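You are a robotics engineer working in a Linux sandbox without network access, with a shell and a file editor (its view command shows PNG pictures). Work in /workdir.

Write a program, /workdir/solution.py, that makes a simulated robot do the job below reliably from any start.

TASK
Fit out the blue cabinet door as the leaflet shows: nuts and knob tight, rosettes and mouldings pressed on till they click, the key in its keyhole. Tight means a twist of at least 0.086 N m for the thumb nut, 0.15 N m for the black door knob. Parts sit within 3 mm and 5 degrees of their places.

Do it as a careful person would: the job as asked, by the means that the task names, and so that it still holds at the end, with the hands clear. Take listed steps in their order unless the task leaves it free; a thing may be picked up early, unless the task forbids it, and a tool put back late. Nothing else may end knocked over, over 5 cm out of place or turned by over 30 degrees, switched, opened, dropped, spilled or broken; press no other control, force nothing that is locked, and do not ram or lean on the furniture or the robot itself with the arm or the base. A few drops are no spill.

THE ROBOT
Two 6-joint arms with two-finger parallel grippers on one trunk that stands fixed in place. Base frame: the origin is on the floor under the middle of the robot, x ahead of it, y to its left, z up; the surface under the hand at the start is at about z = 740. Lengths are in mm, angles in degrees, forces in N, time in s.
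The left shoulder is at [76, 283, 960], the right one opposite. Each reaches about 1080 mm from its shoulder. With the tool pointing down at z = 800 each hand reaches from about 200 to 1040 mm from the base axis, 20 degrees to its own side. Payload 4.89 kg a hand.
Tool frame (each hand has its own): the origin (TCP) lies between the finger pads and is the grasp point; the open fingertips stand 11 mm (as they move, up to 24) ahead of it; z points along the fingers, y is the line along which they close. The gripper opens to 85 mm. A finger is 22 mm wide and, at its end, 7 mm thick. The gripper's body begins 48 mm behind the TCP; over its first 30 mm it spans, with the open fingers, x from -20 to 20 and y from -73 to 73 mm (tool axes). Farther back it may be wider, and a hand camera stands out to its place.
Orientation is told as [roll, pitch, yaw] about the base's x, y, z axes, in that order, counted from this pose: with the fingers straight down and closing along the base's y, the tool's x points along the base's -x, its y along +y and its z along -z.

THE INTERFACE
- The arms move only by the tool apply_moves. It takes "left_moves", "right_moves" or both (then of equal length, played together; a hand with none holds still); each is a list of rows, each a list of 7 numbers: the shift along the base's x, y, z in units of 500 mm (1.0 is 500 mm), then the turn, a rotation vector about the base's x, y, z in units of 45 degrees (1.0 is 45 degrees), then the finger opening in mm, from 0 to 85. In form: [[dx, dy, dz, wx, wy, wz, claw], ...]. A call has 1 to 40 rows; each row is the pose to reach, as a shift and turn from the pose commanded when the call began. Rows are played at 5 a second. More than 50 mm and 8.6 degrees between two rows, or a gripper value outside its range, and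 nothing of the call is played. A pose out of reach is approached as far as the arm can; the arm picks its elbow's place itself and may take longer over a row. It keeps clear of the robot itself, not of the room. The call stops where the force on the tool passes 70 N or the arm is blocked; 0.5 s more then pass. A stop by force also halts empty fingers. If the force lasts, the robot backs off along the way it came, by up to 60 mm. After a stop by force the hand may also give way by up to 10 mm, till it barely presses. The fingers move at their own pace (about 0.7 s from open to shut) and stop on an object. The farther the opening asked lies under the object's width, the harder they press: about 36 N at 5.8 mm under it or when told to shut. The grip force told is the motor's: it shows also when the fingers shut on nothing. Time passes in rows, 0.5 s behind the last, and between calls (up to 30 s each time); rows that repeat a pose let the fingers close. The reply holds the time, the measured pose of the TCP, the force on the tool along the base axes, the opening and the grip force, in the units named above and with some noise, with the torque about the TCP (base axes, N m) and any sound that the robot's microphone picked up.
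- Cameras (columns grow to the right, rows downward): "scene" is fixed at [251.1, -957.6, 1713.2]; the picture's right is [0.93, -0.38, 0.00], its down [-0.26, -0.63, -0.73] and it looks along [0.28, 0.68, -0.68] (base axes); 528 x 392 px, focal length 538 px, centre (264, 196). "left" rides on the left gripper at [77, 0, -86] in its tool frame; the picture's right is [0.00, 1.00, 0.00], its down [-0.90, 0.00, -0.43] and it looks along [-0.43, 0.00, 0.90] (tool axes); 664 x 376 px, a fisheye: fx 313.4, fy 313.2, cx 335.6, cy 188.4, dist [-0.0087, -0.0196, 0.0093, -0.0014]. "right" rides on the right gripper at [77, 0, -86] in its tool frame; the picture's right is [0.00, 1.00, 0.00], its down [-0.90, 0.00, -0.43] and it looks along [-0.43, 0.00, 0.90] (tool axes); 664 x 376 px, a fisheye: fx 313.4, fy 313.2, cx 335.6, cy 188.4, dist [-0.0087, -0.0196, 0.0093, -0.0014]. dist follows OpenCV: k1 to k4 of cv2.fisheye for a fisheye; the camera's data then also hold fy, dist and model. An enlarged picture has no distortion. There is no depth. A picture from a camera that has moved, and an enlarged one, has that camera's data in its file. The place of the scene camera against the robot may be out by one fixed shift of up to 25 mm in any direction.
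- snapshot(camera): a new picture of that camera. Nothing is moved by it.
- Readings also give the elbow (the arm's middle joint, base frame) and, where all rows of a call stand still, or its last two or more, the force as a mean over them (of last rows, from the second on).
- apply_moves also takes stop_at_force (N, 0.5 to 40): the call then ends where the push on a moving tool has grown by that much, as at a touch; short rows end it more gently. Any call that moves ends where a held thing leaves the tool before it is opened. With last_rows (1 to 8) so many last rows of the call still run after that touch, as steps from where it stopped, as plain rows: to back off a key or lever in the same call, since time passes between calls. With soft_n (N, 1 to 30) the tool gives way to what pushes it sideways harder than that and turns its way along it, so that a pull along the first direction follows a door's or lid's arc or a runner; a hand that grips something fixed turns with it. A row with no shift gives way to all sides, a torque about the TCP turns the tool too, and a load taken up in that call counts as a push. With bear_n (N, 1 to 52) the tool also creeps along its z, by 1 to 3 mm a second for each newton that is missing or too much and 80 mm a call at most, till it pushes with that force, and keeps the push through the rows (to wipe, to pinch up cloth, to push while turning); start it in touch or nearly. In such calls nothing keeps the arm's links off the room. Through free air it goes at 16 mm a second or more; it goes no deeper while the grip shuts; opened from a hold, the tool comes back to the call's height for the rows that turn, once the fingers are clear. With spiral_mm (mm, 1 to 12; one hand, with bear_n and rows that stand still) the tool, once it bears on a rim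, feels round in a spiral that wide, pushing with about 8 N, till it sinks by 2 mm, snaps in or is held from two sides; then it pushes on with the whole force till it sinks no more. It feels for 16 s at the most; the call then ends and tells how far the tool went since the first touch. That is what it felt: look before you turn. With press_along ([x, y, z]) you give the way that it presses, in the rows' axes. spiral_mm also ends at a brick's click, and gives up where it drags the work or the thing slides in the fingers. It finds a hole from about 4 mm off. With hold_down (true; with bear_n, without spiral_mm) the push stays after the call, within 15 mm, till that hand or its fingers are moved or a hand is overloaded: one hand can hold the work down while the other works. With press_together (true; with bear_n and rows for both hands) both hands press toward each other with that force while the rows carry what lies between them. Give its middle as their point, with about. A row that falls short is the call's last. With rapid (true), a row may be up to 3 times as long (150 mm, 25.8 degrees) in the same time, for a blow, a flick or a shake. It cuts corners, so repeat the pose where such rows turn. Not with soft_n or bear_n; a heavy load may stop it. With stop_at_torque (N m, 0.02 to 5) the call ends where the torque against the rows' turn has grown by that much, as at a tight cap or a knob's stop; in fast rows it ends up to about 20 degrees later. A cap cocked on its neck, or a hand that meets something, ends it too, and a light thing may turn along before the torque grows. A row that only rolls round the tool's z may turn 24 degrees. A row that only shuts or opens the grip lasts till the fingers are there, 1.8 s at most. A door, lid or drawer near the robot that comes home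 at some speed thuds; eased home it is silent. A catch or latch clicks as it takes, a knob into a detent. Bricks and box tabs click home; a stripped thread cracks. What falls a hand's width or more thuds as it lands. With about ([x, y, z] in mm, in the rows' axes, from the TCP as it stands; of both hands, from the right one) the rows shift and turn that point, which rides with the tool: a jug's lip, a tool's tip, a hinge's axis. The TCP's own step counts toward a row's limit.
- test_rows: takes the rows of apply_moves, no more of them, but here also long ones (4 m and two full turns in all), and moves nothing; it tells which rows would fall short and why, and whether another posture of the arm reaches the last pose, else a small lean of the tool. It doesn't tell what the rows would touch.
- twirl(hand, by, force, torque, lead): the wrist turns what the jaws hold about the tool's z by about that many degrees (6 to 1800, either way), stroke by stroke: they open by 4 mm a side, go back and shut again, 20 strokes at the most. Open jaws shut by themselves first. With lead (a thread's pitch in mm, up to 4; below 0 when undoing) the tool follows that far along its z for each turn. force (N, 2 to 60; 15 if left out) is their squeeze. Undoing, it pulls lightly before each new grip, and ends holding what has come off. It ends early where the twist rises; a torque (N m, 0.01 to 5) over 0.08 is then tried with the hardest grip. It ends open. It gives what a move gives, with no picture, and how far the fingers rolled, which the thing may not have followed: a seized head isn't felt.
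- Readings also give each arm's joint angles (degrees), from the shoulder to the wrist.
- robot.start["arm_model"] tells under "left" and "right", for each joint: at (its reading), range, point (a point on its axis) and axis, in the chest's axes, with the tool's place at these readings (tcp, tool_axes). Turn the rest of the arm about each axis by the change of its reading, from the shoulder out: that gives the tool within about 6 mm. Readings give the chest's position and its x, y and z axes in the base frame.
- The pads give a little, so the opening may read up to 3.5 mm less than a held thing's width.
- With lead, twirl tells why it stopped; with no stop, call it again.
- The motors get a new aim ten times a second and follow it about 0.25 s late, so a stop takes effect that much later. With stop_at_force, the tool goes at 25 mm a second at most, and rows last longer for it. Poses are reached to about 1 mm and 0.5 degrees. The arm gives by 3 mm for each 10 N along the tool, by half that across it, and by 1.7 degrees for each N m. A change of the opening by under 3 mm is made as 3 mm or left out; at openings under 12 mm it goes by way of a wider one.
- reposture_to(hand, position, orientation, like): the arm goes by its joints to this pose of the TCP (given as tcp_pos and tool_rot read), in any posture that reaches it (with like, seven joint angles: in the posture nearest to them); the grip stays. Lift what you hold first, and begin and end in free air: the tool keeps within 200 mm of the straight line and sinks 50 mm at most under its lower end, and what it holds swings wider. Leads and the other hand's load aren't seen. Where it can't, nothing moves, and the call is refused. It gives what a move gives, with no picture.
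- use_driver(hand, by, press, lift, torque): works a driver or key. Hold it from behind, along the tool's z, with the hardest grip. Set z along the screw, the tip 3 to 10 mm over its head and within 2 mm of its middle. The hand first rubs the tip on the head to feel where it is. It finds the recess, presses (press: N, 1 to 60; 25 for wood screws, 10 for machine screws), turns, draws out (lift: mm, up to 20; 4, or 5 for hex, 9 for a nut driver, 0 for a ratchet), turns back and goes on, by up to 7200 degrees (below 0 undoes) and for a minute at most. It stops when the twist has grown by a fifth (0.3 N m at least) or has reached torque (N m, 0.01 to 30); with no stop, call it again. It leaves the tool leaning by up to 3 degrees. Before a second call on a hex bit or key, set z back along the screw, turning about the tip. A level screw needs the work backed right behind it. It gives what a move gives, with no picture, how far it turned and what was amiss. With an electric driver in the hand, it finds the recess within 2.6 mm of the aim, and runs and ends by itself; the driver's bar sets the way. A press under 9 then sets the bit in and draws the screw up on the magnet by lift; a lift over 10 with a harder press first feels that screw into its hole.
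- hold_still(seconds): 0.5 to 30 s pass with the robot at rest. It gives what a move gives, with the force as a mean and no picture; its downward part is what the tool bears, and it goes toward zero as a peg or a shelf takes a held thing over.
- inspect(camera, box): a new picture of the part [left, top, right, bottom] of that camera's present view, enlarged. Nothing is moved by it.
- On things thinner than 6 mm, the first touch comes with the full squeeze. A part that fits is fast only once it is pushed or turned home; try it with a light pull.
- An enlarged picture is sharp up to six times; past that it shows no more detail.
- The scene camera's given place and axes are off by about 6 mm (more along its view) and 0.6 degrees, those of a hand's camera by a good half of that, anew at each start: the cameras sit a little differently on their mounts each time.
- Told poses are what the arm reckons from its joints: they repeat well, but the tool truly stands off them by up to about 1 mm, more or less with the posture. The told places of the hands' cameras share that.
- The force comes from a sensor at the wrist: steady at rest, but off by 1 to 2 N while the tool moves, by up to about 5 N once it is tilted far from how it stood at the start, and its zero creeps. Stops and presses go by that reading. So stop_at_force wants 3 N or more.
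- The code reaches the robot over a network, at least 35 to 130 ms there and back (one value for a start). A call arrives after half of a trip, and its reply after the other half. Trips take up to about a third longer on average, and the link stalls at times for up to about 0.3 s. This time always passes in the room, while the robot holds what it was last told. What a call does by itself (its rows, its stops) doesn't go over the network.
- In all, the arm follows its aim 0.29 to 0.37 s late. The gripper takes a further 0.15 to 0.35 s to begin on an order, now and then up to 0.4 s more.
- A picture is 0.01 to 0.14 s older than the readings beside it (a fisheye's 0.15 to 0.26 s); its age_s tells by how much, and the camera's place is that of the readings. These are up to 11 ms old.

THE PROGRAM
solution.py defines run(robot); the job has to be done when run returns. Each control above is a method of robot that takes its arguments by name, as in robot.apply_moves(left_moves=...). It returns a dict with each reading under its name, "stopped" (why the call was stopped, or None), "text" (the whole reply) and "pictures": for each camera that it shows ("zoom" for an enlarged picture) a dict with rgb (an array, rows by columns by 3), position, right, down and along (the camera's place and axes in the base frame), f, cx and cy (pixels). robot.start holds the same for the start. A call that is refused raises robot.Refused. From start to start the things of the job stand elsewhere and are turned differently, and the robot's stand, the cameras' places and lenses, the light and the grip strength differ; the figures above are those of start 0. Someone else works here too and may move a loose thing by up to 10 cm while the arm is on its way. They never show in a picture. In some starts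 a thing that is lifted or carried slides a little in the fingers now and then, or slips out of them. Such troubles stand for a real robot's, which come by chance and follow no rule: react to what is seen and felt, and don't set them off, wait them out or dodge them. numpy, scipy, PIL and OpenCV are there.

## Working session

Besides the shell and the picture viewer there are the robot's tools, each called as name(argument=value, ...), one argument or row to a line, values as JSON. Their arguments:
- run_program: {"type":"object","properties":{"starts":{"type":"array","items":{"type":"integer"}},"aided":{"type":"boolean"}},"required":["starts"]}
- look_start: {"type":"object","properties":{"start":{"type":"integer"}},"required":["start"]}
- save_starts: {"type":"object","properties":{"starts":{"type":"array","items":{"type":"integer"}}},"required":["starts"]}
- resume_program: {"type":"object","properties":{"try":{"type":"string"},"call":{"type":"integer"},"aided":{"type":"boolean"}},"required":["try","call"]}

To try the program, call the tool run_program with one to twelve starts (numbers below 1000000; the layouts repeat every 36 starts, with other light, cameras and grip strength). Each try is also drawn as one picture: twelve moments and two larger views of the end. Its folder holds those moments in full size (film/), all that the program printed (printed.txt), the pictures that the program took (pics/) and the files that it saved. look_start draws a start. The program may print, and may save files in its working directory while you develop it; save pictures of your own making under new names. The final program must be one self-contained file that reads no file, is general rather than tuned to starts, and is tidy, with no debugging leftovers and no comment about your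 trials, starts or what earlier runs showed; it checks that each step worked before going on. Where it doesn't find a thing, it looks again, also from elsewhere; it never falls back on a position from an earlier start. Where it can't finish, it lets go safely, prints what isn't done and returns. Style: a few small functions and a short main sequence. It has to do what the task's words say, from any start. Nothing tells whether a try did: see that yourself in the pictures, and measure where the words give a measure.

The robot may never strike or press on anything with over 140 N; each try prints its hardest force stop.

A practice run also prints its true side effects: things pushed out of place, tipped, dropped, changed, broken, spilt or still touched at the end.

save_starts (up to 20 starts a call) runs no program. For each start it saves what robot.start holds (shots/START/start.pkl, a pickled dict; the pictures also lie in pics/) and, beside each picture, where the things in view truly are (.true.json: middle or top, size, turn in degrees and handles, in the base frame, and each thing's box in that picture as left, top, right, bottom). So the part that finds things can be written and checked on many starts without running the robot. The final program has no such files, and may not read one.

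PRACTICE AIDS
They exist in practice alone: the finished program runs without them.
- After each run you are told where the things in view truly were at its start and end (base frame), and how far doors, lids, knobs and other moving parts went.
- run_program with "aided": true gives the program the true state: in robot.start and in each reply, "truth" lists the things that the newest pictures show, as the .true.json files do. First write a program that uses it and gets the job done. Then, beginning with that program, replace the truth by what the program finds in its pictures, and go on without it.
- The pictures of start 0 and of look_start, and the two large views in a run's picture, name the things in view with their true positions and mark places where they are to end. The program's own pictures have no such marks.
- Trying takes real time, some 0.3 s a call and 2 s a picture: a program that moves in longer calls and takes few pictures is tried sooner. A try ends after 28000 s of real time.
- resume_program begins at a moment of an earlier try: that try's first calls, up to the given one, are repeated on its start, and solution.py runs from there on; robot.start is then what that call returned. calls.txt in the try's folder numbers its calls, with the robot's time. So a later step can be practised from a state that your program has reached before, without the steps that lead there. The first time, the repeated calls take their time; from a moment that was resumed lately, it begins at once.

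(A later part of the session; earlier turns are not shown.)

```bash
cd /workdir; cat src/a_geometry* src/b_arm*
```

```text
"""Fits out the blue cabinet door in the leaflet's order.

Lengths are in mm, angles in degrees. A pose is [x, y, z, roll, pitch, yaw] in the base frame, a frame its 4 x 4
matrix. A hand's frame has its origin at the TCP, the fingers along -z, closing along y, and the camera toward -x.
"""
import itertools
from collections import Counter, namedtuple
from dataclasses import dataclass
from functools import cache, cached_property

import cv2
import numpy as np
from scipy.spatial import ConvexHull, cKDTree
from scipy.spatial.transform import Rotation

# ---------------------------------------------------------------- geometry

TABLE, DOOR_TOP = 740.0, 772.0
DOWN = np.array([0, 0, -1.0])
RANDOM = np.random.default_rng(0)

# An upright box with rounded corners, in the frame of the thing that it belongs to.
Prism = namedtuple('Prism', 'x y half_x half_y corner bottom top')


def disc(radius, bottom, top, x=0, y=0):
    return Prism(x, y, radius, radius, radius, bottom, top)


def block(x0, x1, y0, y1, bottom, top):
    return Prism((x0 + x1) / 2, (y0 + y1) / 2, abs(x1 - x0) / 2, abs(y1 - y0) / 2, 0, bottom, top)


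def frames(poses):
    poses = np.asarray(poses, float)
    result = np.zeros(poses.shape[:-1] + (4, 4))
    turns = Rotation.from_euler('xyz', poses[..., 3:].reshape(-1, 3), degrees=True)
    result[..., :3, :3] = turns.as_matrix().reshape(poses.shape[:-1] + (3, 3))
    result[..., :3, 3], result[..., 3, 3] = poses[..., :3], 1
    return result


def frame(x=0, y=0, z=0, yaw=0, pitch=0, roll=0):
    return frames([x, y, z, roll, pitch, yaw])


def poses_of(matrices):
    turns = Rotation.from_matrix(matrices[..., :3, :3]).as_euler('xyz', degrees=True)
    return np.concatenate([matrices[..., :3, 3], turns], -1)


def apply(matrices, points):
    return np.asarray(points) @ np.swapaxes(matrices[..., :3, :3], -1, -2) + matrices[..., None, :3, 3]


def inverse(matrix):
    return np.linalg.inv(matrix)


def length(vectors):
    return np.linalg.norm(vectors, axis=-1)


def unit(vectors):
    return vectors / (length(vectors)[..., None] + 1e-9)


def wrap(angle, period=360):
    return (angle + period / 2) % period - period / 2


def raised(pose, height):
    return pose + np.array([0, 0, height, 0, 0, 0])


def rim(prism, z, spacing=3.0):
    """Points round the prism's outline at the height z, counter-clockwise."""
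    turn = np.radians(np.linspace(0, 90, 13 if prism.corner else 1))
    corners = [np.array([sx * (prism.half_x - prism.corner), sy * (prism.half_y - prism.corner)])
               + prism.corner * np.c_[np.cos(turn + i * np.pi / 2), np.sin(turn + i * np.pi / 2)]
               for i, (sx, sy) in enumerate([(1, 1), (-1, 1), (-1, -1), (1, -1)])]
    flat = np.vstack(corners) + [prism.x, prism.y]
    return resample(np.c_[flat, np.full(len(flat), z)], spacing)


def resample(loop, spacing):
    """Evenly spaced points along a closed polygon."""
    loop = np.vstack([loop, loop[0]])
    along = np.r_[0, np.cumsum(length(np.diff(loop, axis=0)))]
    count = max(24, int(along[-1] / spacing))
    steps = (np.arange(count) + 0.5) * along[-1] / count
    return np.stack([np.interp(steps, along, column) for column in loop.T], -1)


def cloud(prisms, spacing=3.0):
    return np.vstack([rim(prism, z, spacing) for prism in prisms for z in (prism.bottom, prism.top)])


def distance(prism, points):
    """Signed distance of the points (in its own frame) from a prism."""
    qx = np.abs(points[..., 0] - prism.x) - prism.half_x + prism.corner
    qy = np.abs(points[..., 1] - prism.y) - prism.half_y + prism.corner
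    side = np.hypot(np.maximum(qx, 0), np.maximum(qy, 0)) + np.minimum(np.maximum(qx, qy), 0) - prism.corner
    up = np.maximum(points[..., 2] - prism.top, prism.bottom - points[..., 2])
    return np.hypot(np.maximum(side, 0), np.maximum(up, 0)) + np.minimum(np.maximum(side, up), 0)


def clearance(points, obstacles):
    """Signed distance of the points from the nearest of some obstacles, each a frame with its prisms."""
    points = np.float32(points)
    return np.min([distance(prism, local) for place, prisms in obstacles
                   for local in [apply(np.float32(inverse(place)), points)] for prism in prisms], 0)


# ---------------------------------------------------------------- the bench, in the frame of the door's top face

STUDS = [(97, y) for y in (107, 63, -63, -107)]
KNOB_STUD, KEYHOLE = (-96, 0), (-96, -58)
CORNERS = [(x, y) for x in (64, -64) for y in (102, -102)]
DOWELS = CORNERS + [(x, y) for x in (64, -64) for y in (60, -60)] + [(x, y) for x in (30, -30) for y in (102, -102)]
DOOR = [block(s * 51, s * 115, -150, 150, -32, 0) for s in (1, -1)] \
    + [block(-115, 115, s * 89, s * 150, -32, 0) for s in (1, -1)] \
    + [block(-18, 18, s * 134, s * 175, -32, 11) for s in (1, -1)] \
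    + [disc(3, 0, 13, *stud) for stud in STUDS] + [disc(3, 0, 18, *KNOB_STUD)] \
    + [disc(2.5, 0, 8, *dowel) for dowel in DOWELS]
ROOM = [block(-400, 600, -1200, 700, -90, -32.5),  # table
        block(-900, 600, 620, 900, -90, 1200), block(420, 700, -1200, 900, -90, 1200),  # walls
        block(-116, 124, -800, -470, -32, 65), block(192, 420, -1100, -550, -32, 240)]  # the next work place
TRUNK = block(-250, 170, -500, 500, 0, 1060)  # in the base frame
WORK_AREA = block(-330, 410, -530, 600, -32, 60)
LEAFLET_WIDTH, LEAFLET_HEIGHT = 420, 304
SHEET = frame(pitch=31)  # the leaflet leans back from its foot
LEAFLET = [(SHEET, [block(0, 60, -211, 211, 0, LEAFLET_HEIGHT)]),
           (np.eye(4), [block(0, 195, -211, 211, 0, 3), block(70, 195, -211, 211, 0, 110)])]


# ---------------------------------------------------------------- arms

class Trouble(Exception):
    """A step did not work out, but may be tried again."""


class Lost(Exception):
    """There is no way to go on."""


def fingertip(opening):
    """How far the fingertips stand ahead of the TCP."""
    return np.sqrt(57.15 ** 2 - (opening / 2 - 5.5) ** 2) - 33


def finger(opening, side):
    """Points on one finger's end, in the hand's frame."""
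    profile = [(0, 0), (3.5, 0), (7, 0), (10, 6), (13.5, 6), (0, 8), (0, 18), (13.5, 18), (0, 30), (13.5, 30)]
    return np.array([(x, side * (opening / 2 + y), z - fingertip(opening))
                     for x in np.linspace(-11, 11, 5) for y, z in profile])


@cache
def gripper(opening):
    """Balls (x, y, z, radius) in the hand's frame that cover the gripper and its camera, with a margin."""
    end = np.array([opening / 2, -fingertip(opening)])
    joints = [(12, *end + (8, 46), 9), (7, *end + (16, 37), 7)]
    joints += [(6, *(1 - share) * (end + (25, 51)) + share * np.array([56, 72]), 10 + 5 * share) for share in (0, 0.5, 1)]
    balls = [(sx * x, sy * y, z, radius) for x, y, z, radius in joints for sx in (1, -1) for sy in (1, -1)]
    balls += [(0, y, 70, 24) for y in (-25, 0, 25)] + [(0, 0, z, 52) for z in (110, 150, 190)]
    balls += [(-80, y, 98, 30) for y in (-15, 15)] + [(42, 0, 102, 28)]
    tips = np.vstack([finger(opening, 1), finger(opening, -1)])
    return np.vstack([np.c_[tips, np.zeros(len(tips))], balls])


class Arm:
    CAMERA = np.array([[0, 0.9031, 0.4292, -77], [1, 0, 0, 0], [0, 0.4292, -0.9031, 86], [0, 0, 0, 1]])

    def __init__(self, robot, side):
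        self.robot, self.side, self.reply = robot, side, robot.start
        self.sign = 1 if side == 'left' else -1
        self.shoulder = np.array([60, self.sign * 420, 960.0])
        self.rest = np.array([330, 295 if side == 'left' else -400, 1060, 0, 0, 0.0])
        self.aim, self.claw = self.pose, 85.0  # what was last commanded
        self.camera_error, self.table_hue = np.eye(4), (0, 0)
        self.door = None
        self.clicks = 0

    def reading(self, name):
        return np.array(self.reply[f'{self.side}_{name}'], float)

    @property
    def pose(self):
        return self.unwound(np.r_[self.reading('tcp_pos'), self.reading('tool_rot')])

    @property
    def width(self):
        return float(self.reading('grip_width'))

    @property
    def resting(self):
        return length(self.pose[:3] - self.rest[:3]) < 20

    def heading(self, wrist):
        out = wrist[..., :2] - self.shoulder[:2]
        return np.arctan2(out[..., 1], out[..., 0]) + self.sign * np.arcsin(np.minimum(133.3 / length(out), 1))

    def unwound(self, poses):
        """The poses with their yaw counted the way round that the wrist can turn."""
        poses = np.array(poses, float)
        heading = np.degrees(self.heading(poses))
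        poses[..., 5] = heading + wrap(poses[..., 5] - heading)
        return poses

    def links(self, hands):
        """For each hand frame: balls that cover the wrist and forearm, and how much reach is left."""
        up = hands[:, :3, 2]
        wrist = hands[:, :3, 3] + 242.2 * up
        heading = self.heading(wrist)
        ahead = np.c_[np.cos(heading), np.sin(heading), 0 * heading]
        left = np.cross([0, 0, 1], ahead)
        axis = unit(np.cross(left, up))
        bend = wrist - 99.7 * axis
        forearm = bend + self.sign * 127 * left
        out, rise = ((bend - self.shoulder) * ahead).sum(1), bend[:, 2] - self.shoulder[2]
        span = np.hypot(out, rise)
        lift = np.arctan2(rise, out) + np.arccos(np.clip((425 ** 2 + span ** 2 - 392 ** 2) / (850 * span), -1, 1))
        elbow = self.shoulder + 425 * (np.cos(lift)[:, None] * ahead + np.sin(lift)[:, None] * [0, 0, 1])
        centres = [wrist, bend] + [forearm + share * (elbow - forearm) for share in (0, 0.25, 0.5, 1)]
        roll = np.degrees(np.arccos(np.clip((axis * hands[:, :3, 0]).sum(1), -1, 1)))
        spare = np.minimum.reduce([808 - span, span - 200, out - 40, 172 - roll, 400 * (0.87 - np.abs((up * left).sum(1)))])
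        return np.stack(centres, 1), np.array([68, 68, 70, 62, 62, 78]), spare

    def gaps(self, poses, opening, obstacles, load=None):
        """For each pose, the gap left to each obstacle, and last the reach that is left. Under zero is a clash."""
        hands = frames(np.atleast_2d(poses))
        balls = gripper(opening) if load is None else np.vstack([gripper(opening), np.c_[load, 0 * load[:, 0]]])
        centres, radii, spare = self.links(hands)
        points = np.concatenate([apply(hands, balls[:, :3]), centres], 1).astype(np.float32)
        radii = np.r_[balls[:, 3], radii]
        gaps = []
        for place, prisms in obstacles:
            local = apply(inverse(place).astype(np.float32), points)
            gaps += [(distance(prism, local) - radii).min(1) for prism in prisms]
        return np.stack(gaps + [spare], 1)

    def call(self, control, **arguments):
        try:
            self.reply = getattr(self.robot, control)(**arguments)
        except self.robot.Refused as refusal:
            raise Trouble(f'a call was refused: {refusal}') from refusal
        self.aim = self.pose
        self.clicks += 'snap' in self.reply['text']
        return self.reply['stopped']

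    def play(self, poses, claw=None, **options):
        """One call through these poses. Returns why it was stopped, or None."""
        self.claw = self.claw if claw is None else claw
        here, ahead = frames(self.aim), frames(poses)
        turns = Rotation.from_matrix(ahead[:, :3, :3] @ here[:3, :3].T).as_rotvec(degrees=True)
        rows = np.c_[(ahead[:, :3, 3] - here[:3, 3]) / 500, turns / 45, np.full(len(ahead), self.claw)]
        stop = self.call('apply_moves', **{self.side + '_moves': rows.tolist()}, **options)
        if not stop and 'bear_n' not in options and length(self.pose - poses[-1]) < 2.5:
            self.aim = 0.6 * poses[-1] + 0.4 * self.pose  # friction makes a single reading differ by chance
        return stop

    def move(self, target, claw=None, step=44, **options):
        """Goes in a straight line. Returns why the move was stopped, or None."""
        way = line(self.aim, self.unwound(target), step)
        rows = 20 if length(way[-1, 3:] - way[0, 3:]) > 160 else 40
        for first in range(0, len(way), rows):
            stop = self.play(way[first:first + rows], claw, **options)
            if stop:
                return stop
        return None

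    def reach(self, target, claw=None, **options):
        """A move that has to get there."""
        stop = self.move(target, claw, **options)
        if stop:
            raise Trouble(f'the {self.side} arm was {stop}')

    def stay(self, claw=None, rows=3, **options):
        return self.play([self.aim] * rows, claw, **options)

    def picture(self, point=None, radius=0):
        """An enlarged picture, taken at rest, of the middle of the camera's view or of a ball round a point."""
        self.stay(rows=1)
        middle, half = np.array([336, 188]), 188
        if point is not None:
            local = apply(inverse(frames(self.pose) @ self.CAMERA), [point])[0]
            half = np.clip(313 * radius / length(local), 75, 188)
            middle = np.clip(middle + 313 * unit(local[:2]) * np.arccos(unit(local)[2]), half, 2 * middle - half - [8, 0])
        reply = self.robot.inspect(camera=self.side, box=[int(side) for side in (*middle - half, *middle + half)])
        return View(reply['pictures']['zoom'], self.camera_error, frames(self.pose), self.width, self.table_hue)


def line(start, end, step=44):
    """Poses on the straight way to the end, no farther apart than a row may be."""
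    roll, pitch, yaw = np.abs(end[3:] - start[3:])
    count = int(max(length(end[:3] - start[:3]) / step, np.hypot(roll + yaw, pitch) / 7.5)) + 1
    return np.linspace(start, end, count + 1)[1:]
```

```bash
cd /workdir; cat src/c_view* src/d_parts*
```

```text
# ---------------------------------------------------------------- pictures

class View:
    """A picture with its camera."""

    def __init__(self, picture, error=np.eye(4), hand=None, opening=85, table_hue=(0, 0)):
        self.rgb = np.ascontiguousarray(picture['rgb'])
        self.told = np.eye(4)
        self.told[:3] = np.array([picture[name] for name in ('right', 'down', 'along', 'position')]).T
        self.camera = self.told @ error
        self.focal, self.centre = picture['f'], np.array([picture['cx'], picture['cy']])
        self.fisheye = picture.get('model') == 'fisheye'
        self.free = np.ones(self.rgb.shape[:2], np.uint8)
        self.table_hue = table_hue
        if hand is not None:
            self.hide(apply(hand, cloud([block(-22, 22, -76, 76, 47, 55)])))
            for side in (1, -1):
                tip = [finger(opening, side) + [x, -1.5 * side, -2] for x in (-2, 2)]
                root = [(x, side * y, 55) for x in (-22, 22) for y in (opening / 2 - 8, 76)]
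                self.hide(apply(hand, np.vstack(tip + [root])))

    @cached_property
    def shades(self):
        return cv2.GaussianBlur(np.sqrt(np.float32(self.rgb)), (0, 0), 0.9)

    @cached_property
    def logs(self):
        return np.log(cv2.GaussianBlur(np.float32(self.rgb), (0, 0), 0.9) + 8)

    @property
    def hues(self):
        return self.logs[..., :2] - self.logs[..., 1:]

    def paint(self, image, points, value):
        """Fills what the convex body round these points covers in the picture."""
        points = points[unit(points - self.eye) @ self.camera[:3, 2] > 0.1]
        if len(points):
            cv2.fillConvexPoly(image, cv2.convexHull(self.pixels(points).astype(np.int32)), value)

    def hide(self, points):
        self.paint(self.free, points, 0)

    def cover(self, obstacles):
        """For each pixel, the height under which the obstacles, the hand or the picture's border hide things."""
        heights = np.zeros(self.free.shape, np.float32)
        layers = [apply(place, rim(prism, z, 8)) for place, prisms in obstacles for prism in prisms
                  for z in np.arange(prism.top, prism.bottom, -5)]
        for layer in sorted(layers, key=lambda layer: layer[:, 2].min()):
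            self.paint(heights, layer, layer[:, 2].min())
        return np.where(np.pad(self.free[1:-1, 1:-1], 1), heights, np.inf)

    @property
    def eye(self):
        return self.camera[:3, 3]

    def pixels(self, points, camera=None):
        camera = self.camera if camera is None else camera
        local = (points - camera[:3, 3]) @ camera[:3, :3]
        if self.fisheye:
            return self.centre + self.focal * unit(local[..., :2]) * np.arccos(unit(local)[..., 2:])
        return self.centre + self.focal * local[..., :2] / np.maximum(local[..., 2:], 1)

    def sample(self, image, pixels, how=cv2.INTER_LINEAR):
        return cv2.remap(image, np.clip(pixels, -9, 9999).astype(np.float32), None, how)

    def sees(self, pixels):
        return self.sample(self.free, pixels, cv2.INTER_NEAREST) > 0

    def edges(self, pixels, normals, reach, colour):
        """How far along each normal the strongest edge within reach (pixels) lies, and its strength.

        colour: the weights of red, green and blue that should drop at the edge, or None for any change.
        """
        offsets = np.linspace(-1, 1, 33) * np.maximum(reach, 2)[:, None]
        probes = pixels[:, None] + offsets[..., None] * normals[:, None]
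        drops = self.sample(self.shades, probes - 0.8 * normals[:, None], cv2.INTER_CUBIC) \
            - self.sample(self.shades, probes + 0.8 * normals[:, None], cv2.INTER_CUBIC)
        steps = length(drops) if colour is None else drops @ unit(np.array(colour))
        best, each = steps.argmax(1), np.arange(len(steps))
        usable = (best % 32 > 0) & self.sees(probes + 3 * normals[:, None]).all(1) \
            & self.sees(probes - 3 * normals[:, None]).all(1)
        return offsets[each, best], steps[each, best] * usable


def grid(place, area, z, scale):
    """Points that cover an area of a frame's plane at the height z: rows along x, columns along y."""
    x = np.arange(area.x - area.half_x, area.x + area.half_x, scale)
    y = np.arange(area.y - area.half_y, area.y + area.half_y, scale)
    return apply(place, np.stack(np.broadcast_arrays(x[:, None], y[None], z), -1))


def strokes(*loops):
    """Each point of some closed loops, paired with one a little farther along its loop."""
    return np.vstack([np.stack([loop, loop + 0.1 * (np.roll(loop, -1, 0) - np.roll(loop, 1, 0))], 1) for loop in loops])


def fit_edges(views, outline, placing, start, reaches, colour=None, stiffness=0.02):
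    """Finds the values that lay a model's edges on those of the pictures.

    outline(eye) gives strokes in the model's frame, counter-clockwise as seen from that point; placing(values, view)
    gives the model's frame and the camera's. Returns the values and the share of the visible edge that was found.
    """
    values, share = np.array(start, float), 0
    for reach in reaches:
        slopes, misses, strengths, visible = [], [], [], 0
        for view in views:
            place, camera = placing(values, view)
            points, farther = np.swapaxes(outline(apply(inverse(place), [camera[:3, 3]])[0]), 0, 1)

            def pixels(trial, points=points):
                model, lens = placing(trial, view)
                return view.pixels(apply(model, points), lens)

            at = pixels(values)
            normals = unit(pixels(values, farther) - at)[:, ::-1] * [-1, 1]
            zoom = view.focal / np.maximum((apply(place, points) - camera[:3, 3]) @ camera[:3, 2], 1)
            offset, strength = view.edges(at, normals, reach * zoom, colour)
            moves = [((pixels(values + 0.05 * nudge) - at) * normals).sum(1) / 0.05 for nudge in np.eye(len(values))]
            slopes.append(np.stack(moves, 1) / zoom[:, None])
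            misses.append(offset / zoom)
            strengths.append(strength)
            visible += view.sees(at[:, None]).sum()
        slopes, misses, trust = np.vstack(slopes), np.concatenate(misses), np.clip(np.concatenate(strengths) - 0.2, 0, 1)
        change = np.zeros(len(values))
        for tolerance in reach * np.array([1, 0.5, 0.25, 0.15, 0.15, 0.15]):
            weighted = slopes.T * trust / (1 + ((misses - slopes @ change) / tolerance) ** 2)
            change = np.linalg.solve(weighted @ slopes + stiffness * np.eye(len(values)),
                                     weighted @ misses - stiffness * (values - start))
        values += change
        share = trust @ (np.abs(misses - slopes @ change) < 0.4 * reach) / max(visible, 20)
    return values, share


def rough_door(views):
    """The door's frame, to a few mm, from where the pictures show a blue frame of its size."""
    points, votes, best = grid(np.eye(4), block(300, 1100, -500, 500, 0, 0), DOOR_TOP, 2.0), 0, []
    for view in views:
        colours = view.sample(view.rgb, view.pixels(points)).astype(float)
        seen = view.sees(view.pixels(points)) & (colours.sum(2) > 120)
        blue = (colours[..., 2] - colours[..., 0]) / (colours.sum(2) + 30)
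        if seen.any():
            votes = votes + seen * np.where(blue - np.median(blue[seen]) > 0.08, 1, -1) * (1 if view.fisheye else 0.5)
    for yaw in range(-30, 31, 2):
        x, y, _ = np.moveaxis(np.abs(grid(frame(yaw=-yaw), block(-220, 221, -220, 221, 0, 0), 0, 2.0)), -1, 0)
        shape = 2.0 * ((x < 115) & (y < 150) & ((x > 51) | (y > 89))) - ((x < 130) & (y < 165))
        score = cv2.filter2D(votes.astype(np.float32), -1, shape.astype(np.float32), borderType=cv2.BORDER_CONSTANT)
        best.append((score.max(), *points.reshape(-1, 3)[score.argmax()], yaw))
    return frame(*max(best)[1:])


DOOR_EDGE = strokes(rim(block(-115, 115, -150, 150, 0, 0), 0))
DOOR_EDGES = np.vstack([DOOR_EDGE, strokes(rim(block(-60, 60, -98, 98, 0, 0), 0), rim(block(-51, 51, -89, 89, 0, 0), -5))])


def calibrate(views, door):
    """The door's frame, the camera's error on its mount and the fit's share, from one hand's pictures of the door."""
    def placing(values, view):
        return door @ frame(values[0], values[1], 0, values[2]), view.told @ frames(values[3:])

    values, _ = fit_edges(views, lambda eye: DOOR_EDGE, placing, np.zeros(9), (14, 10, 6, 3))
    values, share = fit_edges(views, lambda eye: DOOR_EDGES, placing, values, (1.5, 1, 0.8))
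    return placing(values, views[0])[0], frames(values[3:]), share


def door_shift(view, door):
    """By how much the door seems shifted from its frame in one close picture, which the arm's own error causes."""
    values, _ = fit_edges([view], lambda eye: DOOR_EDGES, lambda shift, view: (frame(*shift) @ door, view.camera),
                          np.zeros(2), (2, 1.2, 0.8), stiffness=1)
    return frame(*values)


def find_leaflet(views, door):
    """The frame of the middle of the leaflet's foot, from where bright paper of its outline borders on darker."""
    best = np.array([190.0, 0, 0])
    for spread, steps, margin in (((72, 200, 20), (8, 8, 2.5), 9), ((9, 9, 3), (1.5, 1.5, 0.5), 2.5)):
        trials = best + np.array(list(itertools.product(*[np.arange(-s, s + 0.1, d) for s, d in zip(spread, steps)])))
        sheets = door @ frames(np.insert(trials, 2, np.array([[TABLE - DOOR_TOP, 0, 0]]).T, 1)) @ SHEET
        inside, outside = ([(0, y, m) for y in np.linspace(-190, 190, 14)]
                           + [(0, s * (LEAFLET_WIDTH / 2 - m), z) for s in (1, -1) for z in np.linspace(20, 200, 7)]
                           for m in (margin, -margin))
        score = 0
        for view in views:
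            inner, outer = view.pixels(apply(sheets, inside)), view.pixels(apply(sheets, outside))
            white = view.logs.min(2)
            step = np.clip(view.sample(white, inner) - view.sample(white, outer), -0.15, 0.15)
            score = score + (step * view.sees(inner) * view.sees(outer)).sum(1)
        best = trials[score.argmax()]
    return door @ frame(best[0], best[1], TABLE - DOOR_TOP, best[2])


# ---------------------------------------------------------------- shapes

UNDERSIDE = frame(roll=180)


def lathe(*profile):
    return cloud([disc(radius, z, z) for radius, z in profile], 1.0)


def box(*spans):
    return np.array(list(itertools.product(*spans)), float)


def circle(radius, x=0, y=0):
    return rim(disc(radius, 0, 0, x, y), 0)


def oblong(x0, x1, y0, y1):
    return rim(block(x0, x1, y0, y1, 0, 0), 0, 1.5)


def directions(count):
    """Unit vectors, evenly spread."""
    z, turn = (np.arange(count) + 0.5) * 2 / count - 1, np.arange(count) * np.pi * (3 - np.sqrt(5))
    return np.c_[np.sqrt(1 - z ** 2) * np.cos(turn), np.sqrt(1 - z ** 2) * np.sin(turn), z]


SIGHTS, DOWNS = directions(300), cKDTree(directions(3000))
NEAREST_SIGHT = cKDTree(SIGHTS).query(unit(box(*[range(-20, 21)] * 3)))[1].reshape(41, 41, 41)


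def silhouette(bodies, eye):
    """Strokes round the convex bodies that these sets of points span, as seen together from the eye."""
    along = unit(bodies[0].mean(0) - eye)
    across = unit(np.cross(along, [0.8, 0.6, 0.01]))

    def flat(points):
        local = (points - eye) @ np.c_[across, np.cross(across, along), along]
        return np.float32(local[:, :2] / local[:, 2:])

    hulls = [body[cv2.convexHull(flat(body), returnPoints=False).ravel()] for body in bodies]
    edges = []
    for hull in hulls:
        edge = strokes(resample(hull, 1.5))
        for other in (flat(other) for other in hulls if other is not hull):
            edge = edge[[cv2.pointPolygonTest(other, point.tolist(), True) < -0.003 for point in flat(edge[:, 0])]]
        edges.append(edge)
    return np.vstack(edges)


class Shape:
    """A part's whole form: convex bodies, flat faces (each a frame with its loops) and blind holes in the underside."""

    def __init__(self, bodies, faces=(), sockets=()):
        self.bodies, self.sockets = bodies, sockets
        self.faces = [*faces, *[(UNDERSIDE, [circle(2.9, x)[::-2]]) for x in sockets]]
        corners = np.vstack([body[ConvexHull(body).simplices] for body in bodies])
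        areas = length(np.cross(corners[:, 1] - corners[:, 0], corners[:, 2] - corners[:, 0])) / 2
        picks = RANDOM.choice(len(areas), int(min(1.5 * areas.sum(), 12000)), p=areas / areas.sum())
        self.skin = np.einsum('ni,nij->nj', RANDOM.dirichlet([1, 1, 1], len(picks)), corners[picks])
        self.hull = np.vstack(bodies)[ConvexHull(np.vstack(bodies)).vertices]
        self.size, self.middle = np.ptp(self.hull, axis=0), self.skin.mean(0)
        self.radius = length(self.hull - self.middle).max()

    @cached_property
    def outlines(self):
        """For each of the SIGHTS, strokes along the edges that show from there."""
        result = []
        for eye in self.middle + 260 * SIGHTS:
            edges = np.vstack([silhouette(self.bodies, eye)] + [apply(face, strokes(*loops)) for face, loops in self.faces
                                                                if unit(eye - face[:3, 3]) @ face[:3, 2] > 0.25])
            result.append(edges[np.linspace(0, len(edges) - 1, 60).astype(int)])
        return np.float32(result)

    @cached_property
    def rests(self):
        """For each of the DOWNS in the part's frame, where 'down' comes to point when it is let go on a level top."""
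        downs, spokes = DOWNS.data, self.hull - self.middle
        for step in np.geomspace(0.06, 0.004, 110):
            low = spokes[(downs @ spokes.T).argmax(1)]
            downs = unit(downs - step * unit(low - (low * downs).sum(1)[:, None] * downs))
        return np.where(downs[:, 2:] < -0.99, DOWN, downs)

    def settled(self, places, doubt=1):
        """The frames, tipped over as the part would tip: the worst way that so many nearby tilts lead to."""
        ends = self.rests[DOWNS.query(-places[:, 2, :3], doubt)[1].reshape(len(places), -1)]
        downs = np.einsum('nij,nj->ni', places[:, :3, :3], ends[np.arange(len(ends)), ends[..., 2].argmax(1)])
        pivots = apply(places, self.hull[(places[:, 2, :3] @ self.hull.T).argmin(1), None])
        tips = np.tile(np.eye(4), (len(places), 1, 1))
        tips[:, :3, :3] = Rotation.from_rotvec(unit(np.cross(downs, DOWN))
                                               * np.arccos(np.clip(downs @ DOWN, -1, 1))[:, None]).as_matrix()
        tips[:, :3, 3] = (pivots - apply(tips, pivots))[:, 0]
        return self.stood(tips @ places, pivots[:, 0, 2])

    def stood(self, places, level):
        """The frames, raised or lowered till the part's lowest point is at the level."""
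        places = places.copy()
        places[..., 2, 3] += level - self.bottom(places)
        return places

    def bottom(self, places):
        return (places[..., 2, :3] @ self.hull.T).min(-1) + places[..., 2, 3]


# ---------------------------------------------------------------- parts

# step: weights of log red, green and blue that make the step from the table to the material about 1 or more.
# edge: weights of the colours that drop most sharply at its edge.
# least, most: the range of its red-to-green and green-to-blue log ratios, counted from the table's.
Material = namedtuple('Material', 'step edge least most')
BRASS = Material((3, 0, -3), (1, 0, -1), (0.08, 0.38), (0.5, 2))
WOOD = Material((6, 0, -6), (1, 0, -1), (0.13, 0.13), (0.33, 0.4))
CREAM = Material((2, 3, 2), (1, 1, 1), (-0.1, -0.12), (0.17, 0.3))
RED = Material((4, -4, 0), (1, -1, 0), (0.25, -0.3), (1, 0.1))
BLACK = Material((11.5, -26, 11.5), (-1, -1, -1), (-0.15, -0.2), (0.25, 0.25))
STEEL = Material(None, None, (-0.15, -0.2), (0.2, 0.3))


class Grip(namedtuple('Grip', 'hand width flaw')):
    """The hand's frame in the part's, the width between the fingers, and how much speaks against it."""

    @property
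    def opening(self):
        return min(max(round(self.width) + 6, 14), 85)


@dataclass(eq=False)
class Kind:
    """What one sort of part is like, in a frame at the middle of its underside."""
    name: str
    material: Material
    period: int  # the turn after which it looks the same, 0 if it is round
    shape: Shape
    solid: list  # prisms that cover it
    mark: Prism = None  # the outline by which it is sought on the table, between two heights
    rims: list = ()  # the sharp edges by which it is measured from above
    domes: list = ()  # and the rounded pieces
    width: float = 0  # what the fingers close on
    pinch: float = 0  # how high their tips go
    holds: list = (np.eye(4),)  # where they may take it

    def outline(self, eye):
        return np.vstack([strokes(loop) for loop in self.rims] + ([silhouette(self.domes, eye)] if self.domes else []))

    def grips(self, leans=(0,)):
        """The grips in which it is fitted. A leaning hand pinches by a corner."""
        yaws = range(0, 360, 180 if self.period and self is not PANEL else 15)
        hands = [frame(0, 0, self.pinch + 3 * np.sin(np.radians(abs(lean))), 0, lean)
                 @ frame(-8 * np.sign(lean), 0, fingertip(self.width)) for lean in leans]
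        return [Grip(hold @ frame(yaw=yaw) @ hand, self.width, 0.5 * abs(hold[0, 3]))
                for hold in self.holds for yaw in yaws for hand in hands]


def moulding(name, half, dowel):
    crest = ((-7, 9), (-5, 12.2), (0, 13), (5, 12.2), (7, 9))
    top = np.array([(s * half, s * y, z) for s in (1, -1) for y, z in ((-9, 9), *crest, (9, 9))], float)
    faces = [(UNDERSIDE, [oblong(-half, half, -9, 9)])] \
        + [(frame(0, 9 * s, 4.5, roll=-90 * s), [oblong(-half, half, -4.5, 4.5)]) for s in (1, -1)] \
        + [(frame(half * s, 0, 4.5, pitch=90 * s), [oblong(-4.5, 4.5, -9, 9)]) for s in (1, -1)]
    shape = Shape([box((-half, half), (-9, 9), (0, 9)), top[np.abs(top[:, 1]) < 9]], faces, (dowel, -dowel))
    return Kind(name, CREAM, 180, shape, [block(-half, half, -9, 9, 0, 13)], block(-half, half, -9, 9, 10, 10),
                rims=[resample(top, 1.5)], width=18, pinch=2,
                holds=[frame(x) for x in (0, 18, -18, 36, -36, 54, -54, 72, -72) if abs(x) < half - 10])


def hinge():
    knuckle = [apply(frame(0, 18, 6, pitch=90), lathe(*profile))
               for profile in (((5.8, -26), (5.8, 26)), ((1.5, -33), (3.5, -30), (3.5, 30), (1.5, 33)))]
    bodies = [box((-35.8, 35.8), (-23.1, 12.6), (0, 3))] + knuckle
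    holes = [circle(2.7, x)[::-1] for x in (22, -22)]
    faces = [(frame(0, -6, 3), holes), (frame(0, -6, 0, pitch=180), holes + [oblong(-35.8, 35.8, -17.1, 18.6)])]
    return Kind('hinge', BRASS, 360, Shape(bodies, faces),
                [block(-36, 36, -24, 12, 0, 3), block(-33, 33, 12, 24, 0, 12)], block(-35, 35, -24, 23, 3, 6),
                rims=[hole + [0, -6, 1.5] for hole in holes], domes=bodies, width=12, pinch=4,
                holds=[frame(x, 18) for x in (0, 12, -12)])


def turned(name, material, profiles, solid, mark, dome, pinch, bore=0):
    """A round part, with a hole right through it or a blind one."""
    (foot, _), (_, top) = profiles[0][0], profiles[-1][-1]
    holes = [circle(bore)[::-1]] if bore else []
    faces = [(UNDERSIDE, [circle(foot), *holes])] + [(frame(z=top), [hole]) for hole in holes]
    shape = Shape([lathe(*profile) for profile in profiles], faces, () if bore else (0,))
    return Kind(name, material, 0, shape, solid, mark, domes=[lathe(*dome)], width=2 * solid[0].corner, pinch=pinch)


HINGE, SHORT, LONG = hinge(), moulding('short moulding', 50, 30), moulding('long moulding', 88, 60)
NUT = turned('thumb nut', BRASS, [((8.2, 0), (9, 3), (9, 14), (5.5, 18), (0.1, 20))],
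             [disc(9, 0, 15), disc(6, 0, 20)], disc(9, 3, 12), ((8.3, 6), (9, 12), (5.5, 17), (2, 20)), 5.4)
PLATE = turned('backplate', BRASS, [((17, 0), (17, 6.5), (14, 8), (3.5, 9))],
               [disc(17, 0, 9)], disc(17, 2, 7), ((17, 0), (17, 6.5), (14, 8)), 1.5, bore=3.5)
KNOB = turned('knob', BLACK, [((11, 0), (11, 3), (7, 6)), ((7, 6), (7, 11)),
                              ((7, 11), (16, 18), (16, 26), (15, 28), (8, 31.3), (0.1, 32))],
              [disc(16, 0, 32)], disc(15, 22, 27), ((15, 23), (15, 27), (8, 31.5)), 13)
ROSETTE = turned('rosette', CREAM, [((13, 0), (13, 14), (3, 15.5))],
                 [disc(13, 0, 16)], disc(13, 14, 14), ((13, 0), (13, 14)), 3)
BOARD = block(-97.5, 97.5, -59.5, 59.5, 0, 4)
PANEL = Kind('panel', RED, 180, Shape([box((-97.5, 97.5), (-59.5, 59.5), (0, 4)), lathe((16, 4), (16, 16))]),
             [BOARD, disc(16, 0, 18)], BOARD._replace(bottom=4), rims=[rim(BOARD, 4)], width=32, pinch=6)
BOW = frame(z=46, roll=90)
KEY = Kind('key', STEEL, 360,
           Shape([lathe((1.2, 0), (3, 2), (2.8, 35)), lathe((3, 22), (4.2, 24), (3, 26)), box((0, 11), (-1.5, 1.5), (3, 11)),
                  apply(BOW, lathe((12, -2), (12, 2)))],
                 [(BOW @ frame(z=2 * s, yaw=0, pitch=90 - 90 * s), [circle(12), circle(3.5, 0, 3.5)[::-2]]) for s in (1, -1)]),
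           [block(-3, 3, -3, 3, 0, 34), block(0, 11, -2, 2, 3, 11), block(-12, 12, -2, 2, 34, 58)],
           width=4, pinch=39)
KEY_TIP = frame(-4, 0, 8, pitch=5)  # the key stands in its holder, leaning toward its bit
WOOD_BLOCK, WOOD_CORNERS = block(-28, 28, -22, 22, 0, 22), box((-28, 28), (-22, 22), (0, 22))
HOLDER = Kind('key holder', WOOD, 180, Shape([WOOD_CORNERS]),
              [WOOD_BLOCK, block(-12, 12, -4, 4, 0, 66)], WOOD_BLOCK._replace(bottom=22), domes=[WOOD_CORNERS])
UPRIGHT_KINDS = [HINGE, NUT, PLATE, KNOB, PANEL, ROSETTE, SHORT, LONG, HOLDER]

# The leaflet's steps. entry: how far above its seat a part meets its stud, dowel or hole. rest: how far above it
# the part stops before it is screwed or pressed home.
Seat = namedtuple('Seat', 'kind place entry rest')
SEATS = [Seat(HINGE, frame(103, y, 0, -90), 13, 0) for y in (85, -85)] \
    + [Seat(NUT, frame(*stud, 3), 10, 5) for stud in STUDS] \
    + [Seat(PLATE, frame(*KNOB_STUD), 18, 0), Seat(KNOB, frame(*KNOB_STUD, 9), 9, 6.2)] \
    + [Seat(PANEL, frame(0, 0, -5, 90), 13, 0)] \
    + [Seat(ROSETTE, frame(*corner), 8, 1.3) for corner in CORNERS] \
    + [Seat(SHORT, frame(0, y), 8, 1.3) for y in (102, -102)] \
    + [Seat(LONG, frame(x, 0, 0, 90), 8, 1.3) for x in (64, -64)] \
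    + [Seat(KEY, frame(*KEYHOLE, -16, -90), 17, 0)]
THREADS = {NUT: 0.12, KNOB: 0.2}  # the twist to tighten with, N m
PUSHES = {ROSETTE: 25, SHORT: 35, LONG: 35}  # N


@dataclass(eq=False)
class Part:
    kind: Kind
    place: np.ndarray
    quality: float = 0.0  # how well the pictures bear it out
    sure: bool = False  # whether it is known which way up it lies
    examined: bool = False  # whether it was placed from pictures all round

    @property
    def at(self):
        return self.place[:3, 3]

    @property
    def middle(self):
        return apply(self.place, [self.kind.shape.middle])[0]

    @property
    def bottom(self):
        return self.kind.shape.bottom(self.place)

    @property
    def upright(self):
        """Whether it stands the right way up on the table."""
        return self.kind in UPRIGHT_KINDS and self.place[2, 2] > 0.9999 and abs(self.at[2] - TABLE) < 0.1

    def matches(self, other):
        """Whether the other is this part again. If so, its frame is turned the way round that this one's is."""
        turn = poses_of(inverse(self.place) @ other.place)[5]
        rest = wrap(turn, self.kind.period) if self.kind.period else 0
        if other.kind is not self.kind or length(other.at - self.at) > 5 or abs(rest) > 8:
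            return False
        other.place = other.place @ frame(yaw=rest - turn)
        return True

    def overlaps(self, other):
        return any(distance(a.kind.mark, apply(inverse(a.place) @ b.place, probes(b.kind.mark, 4)[0])
                            * [1, 1, 0] + [0, 0, a.kind.mark.top]).min() <= 0 for a, b in ((self, other), (other, self)))
```

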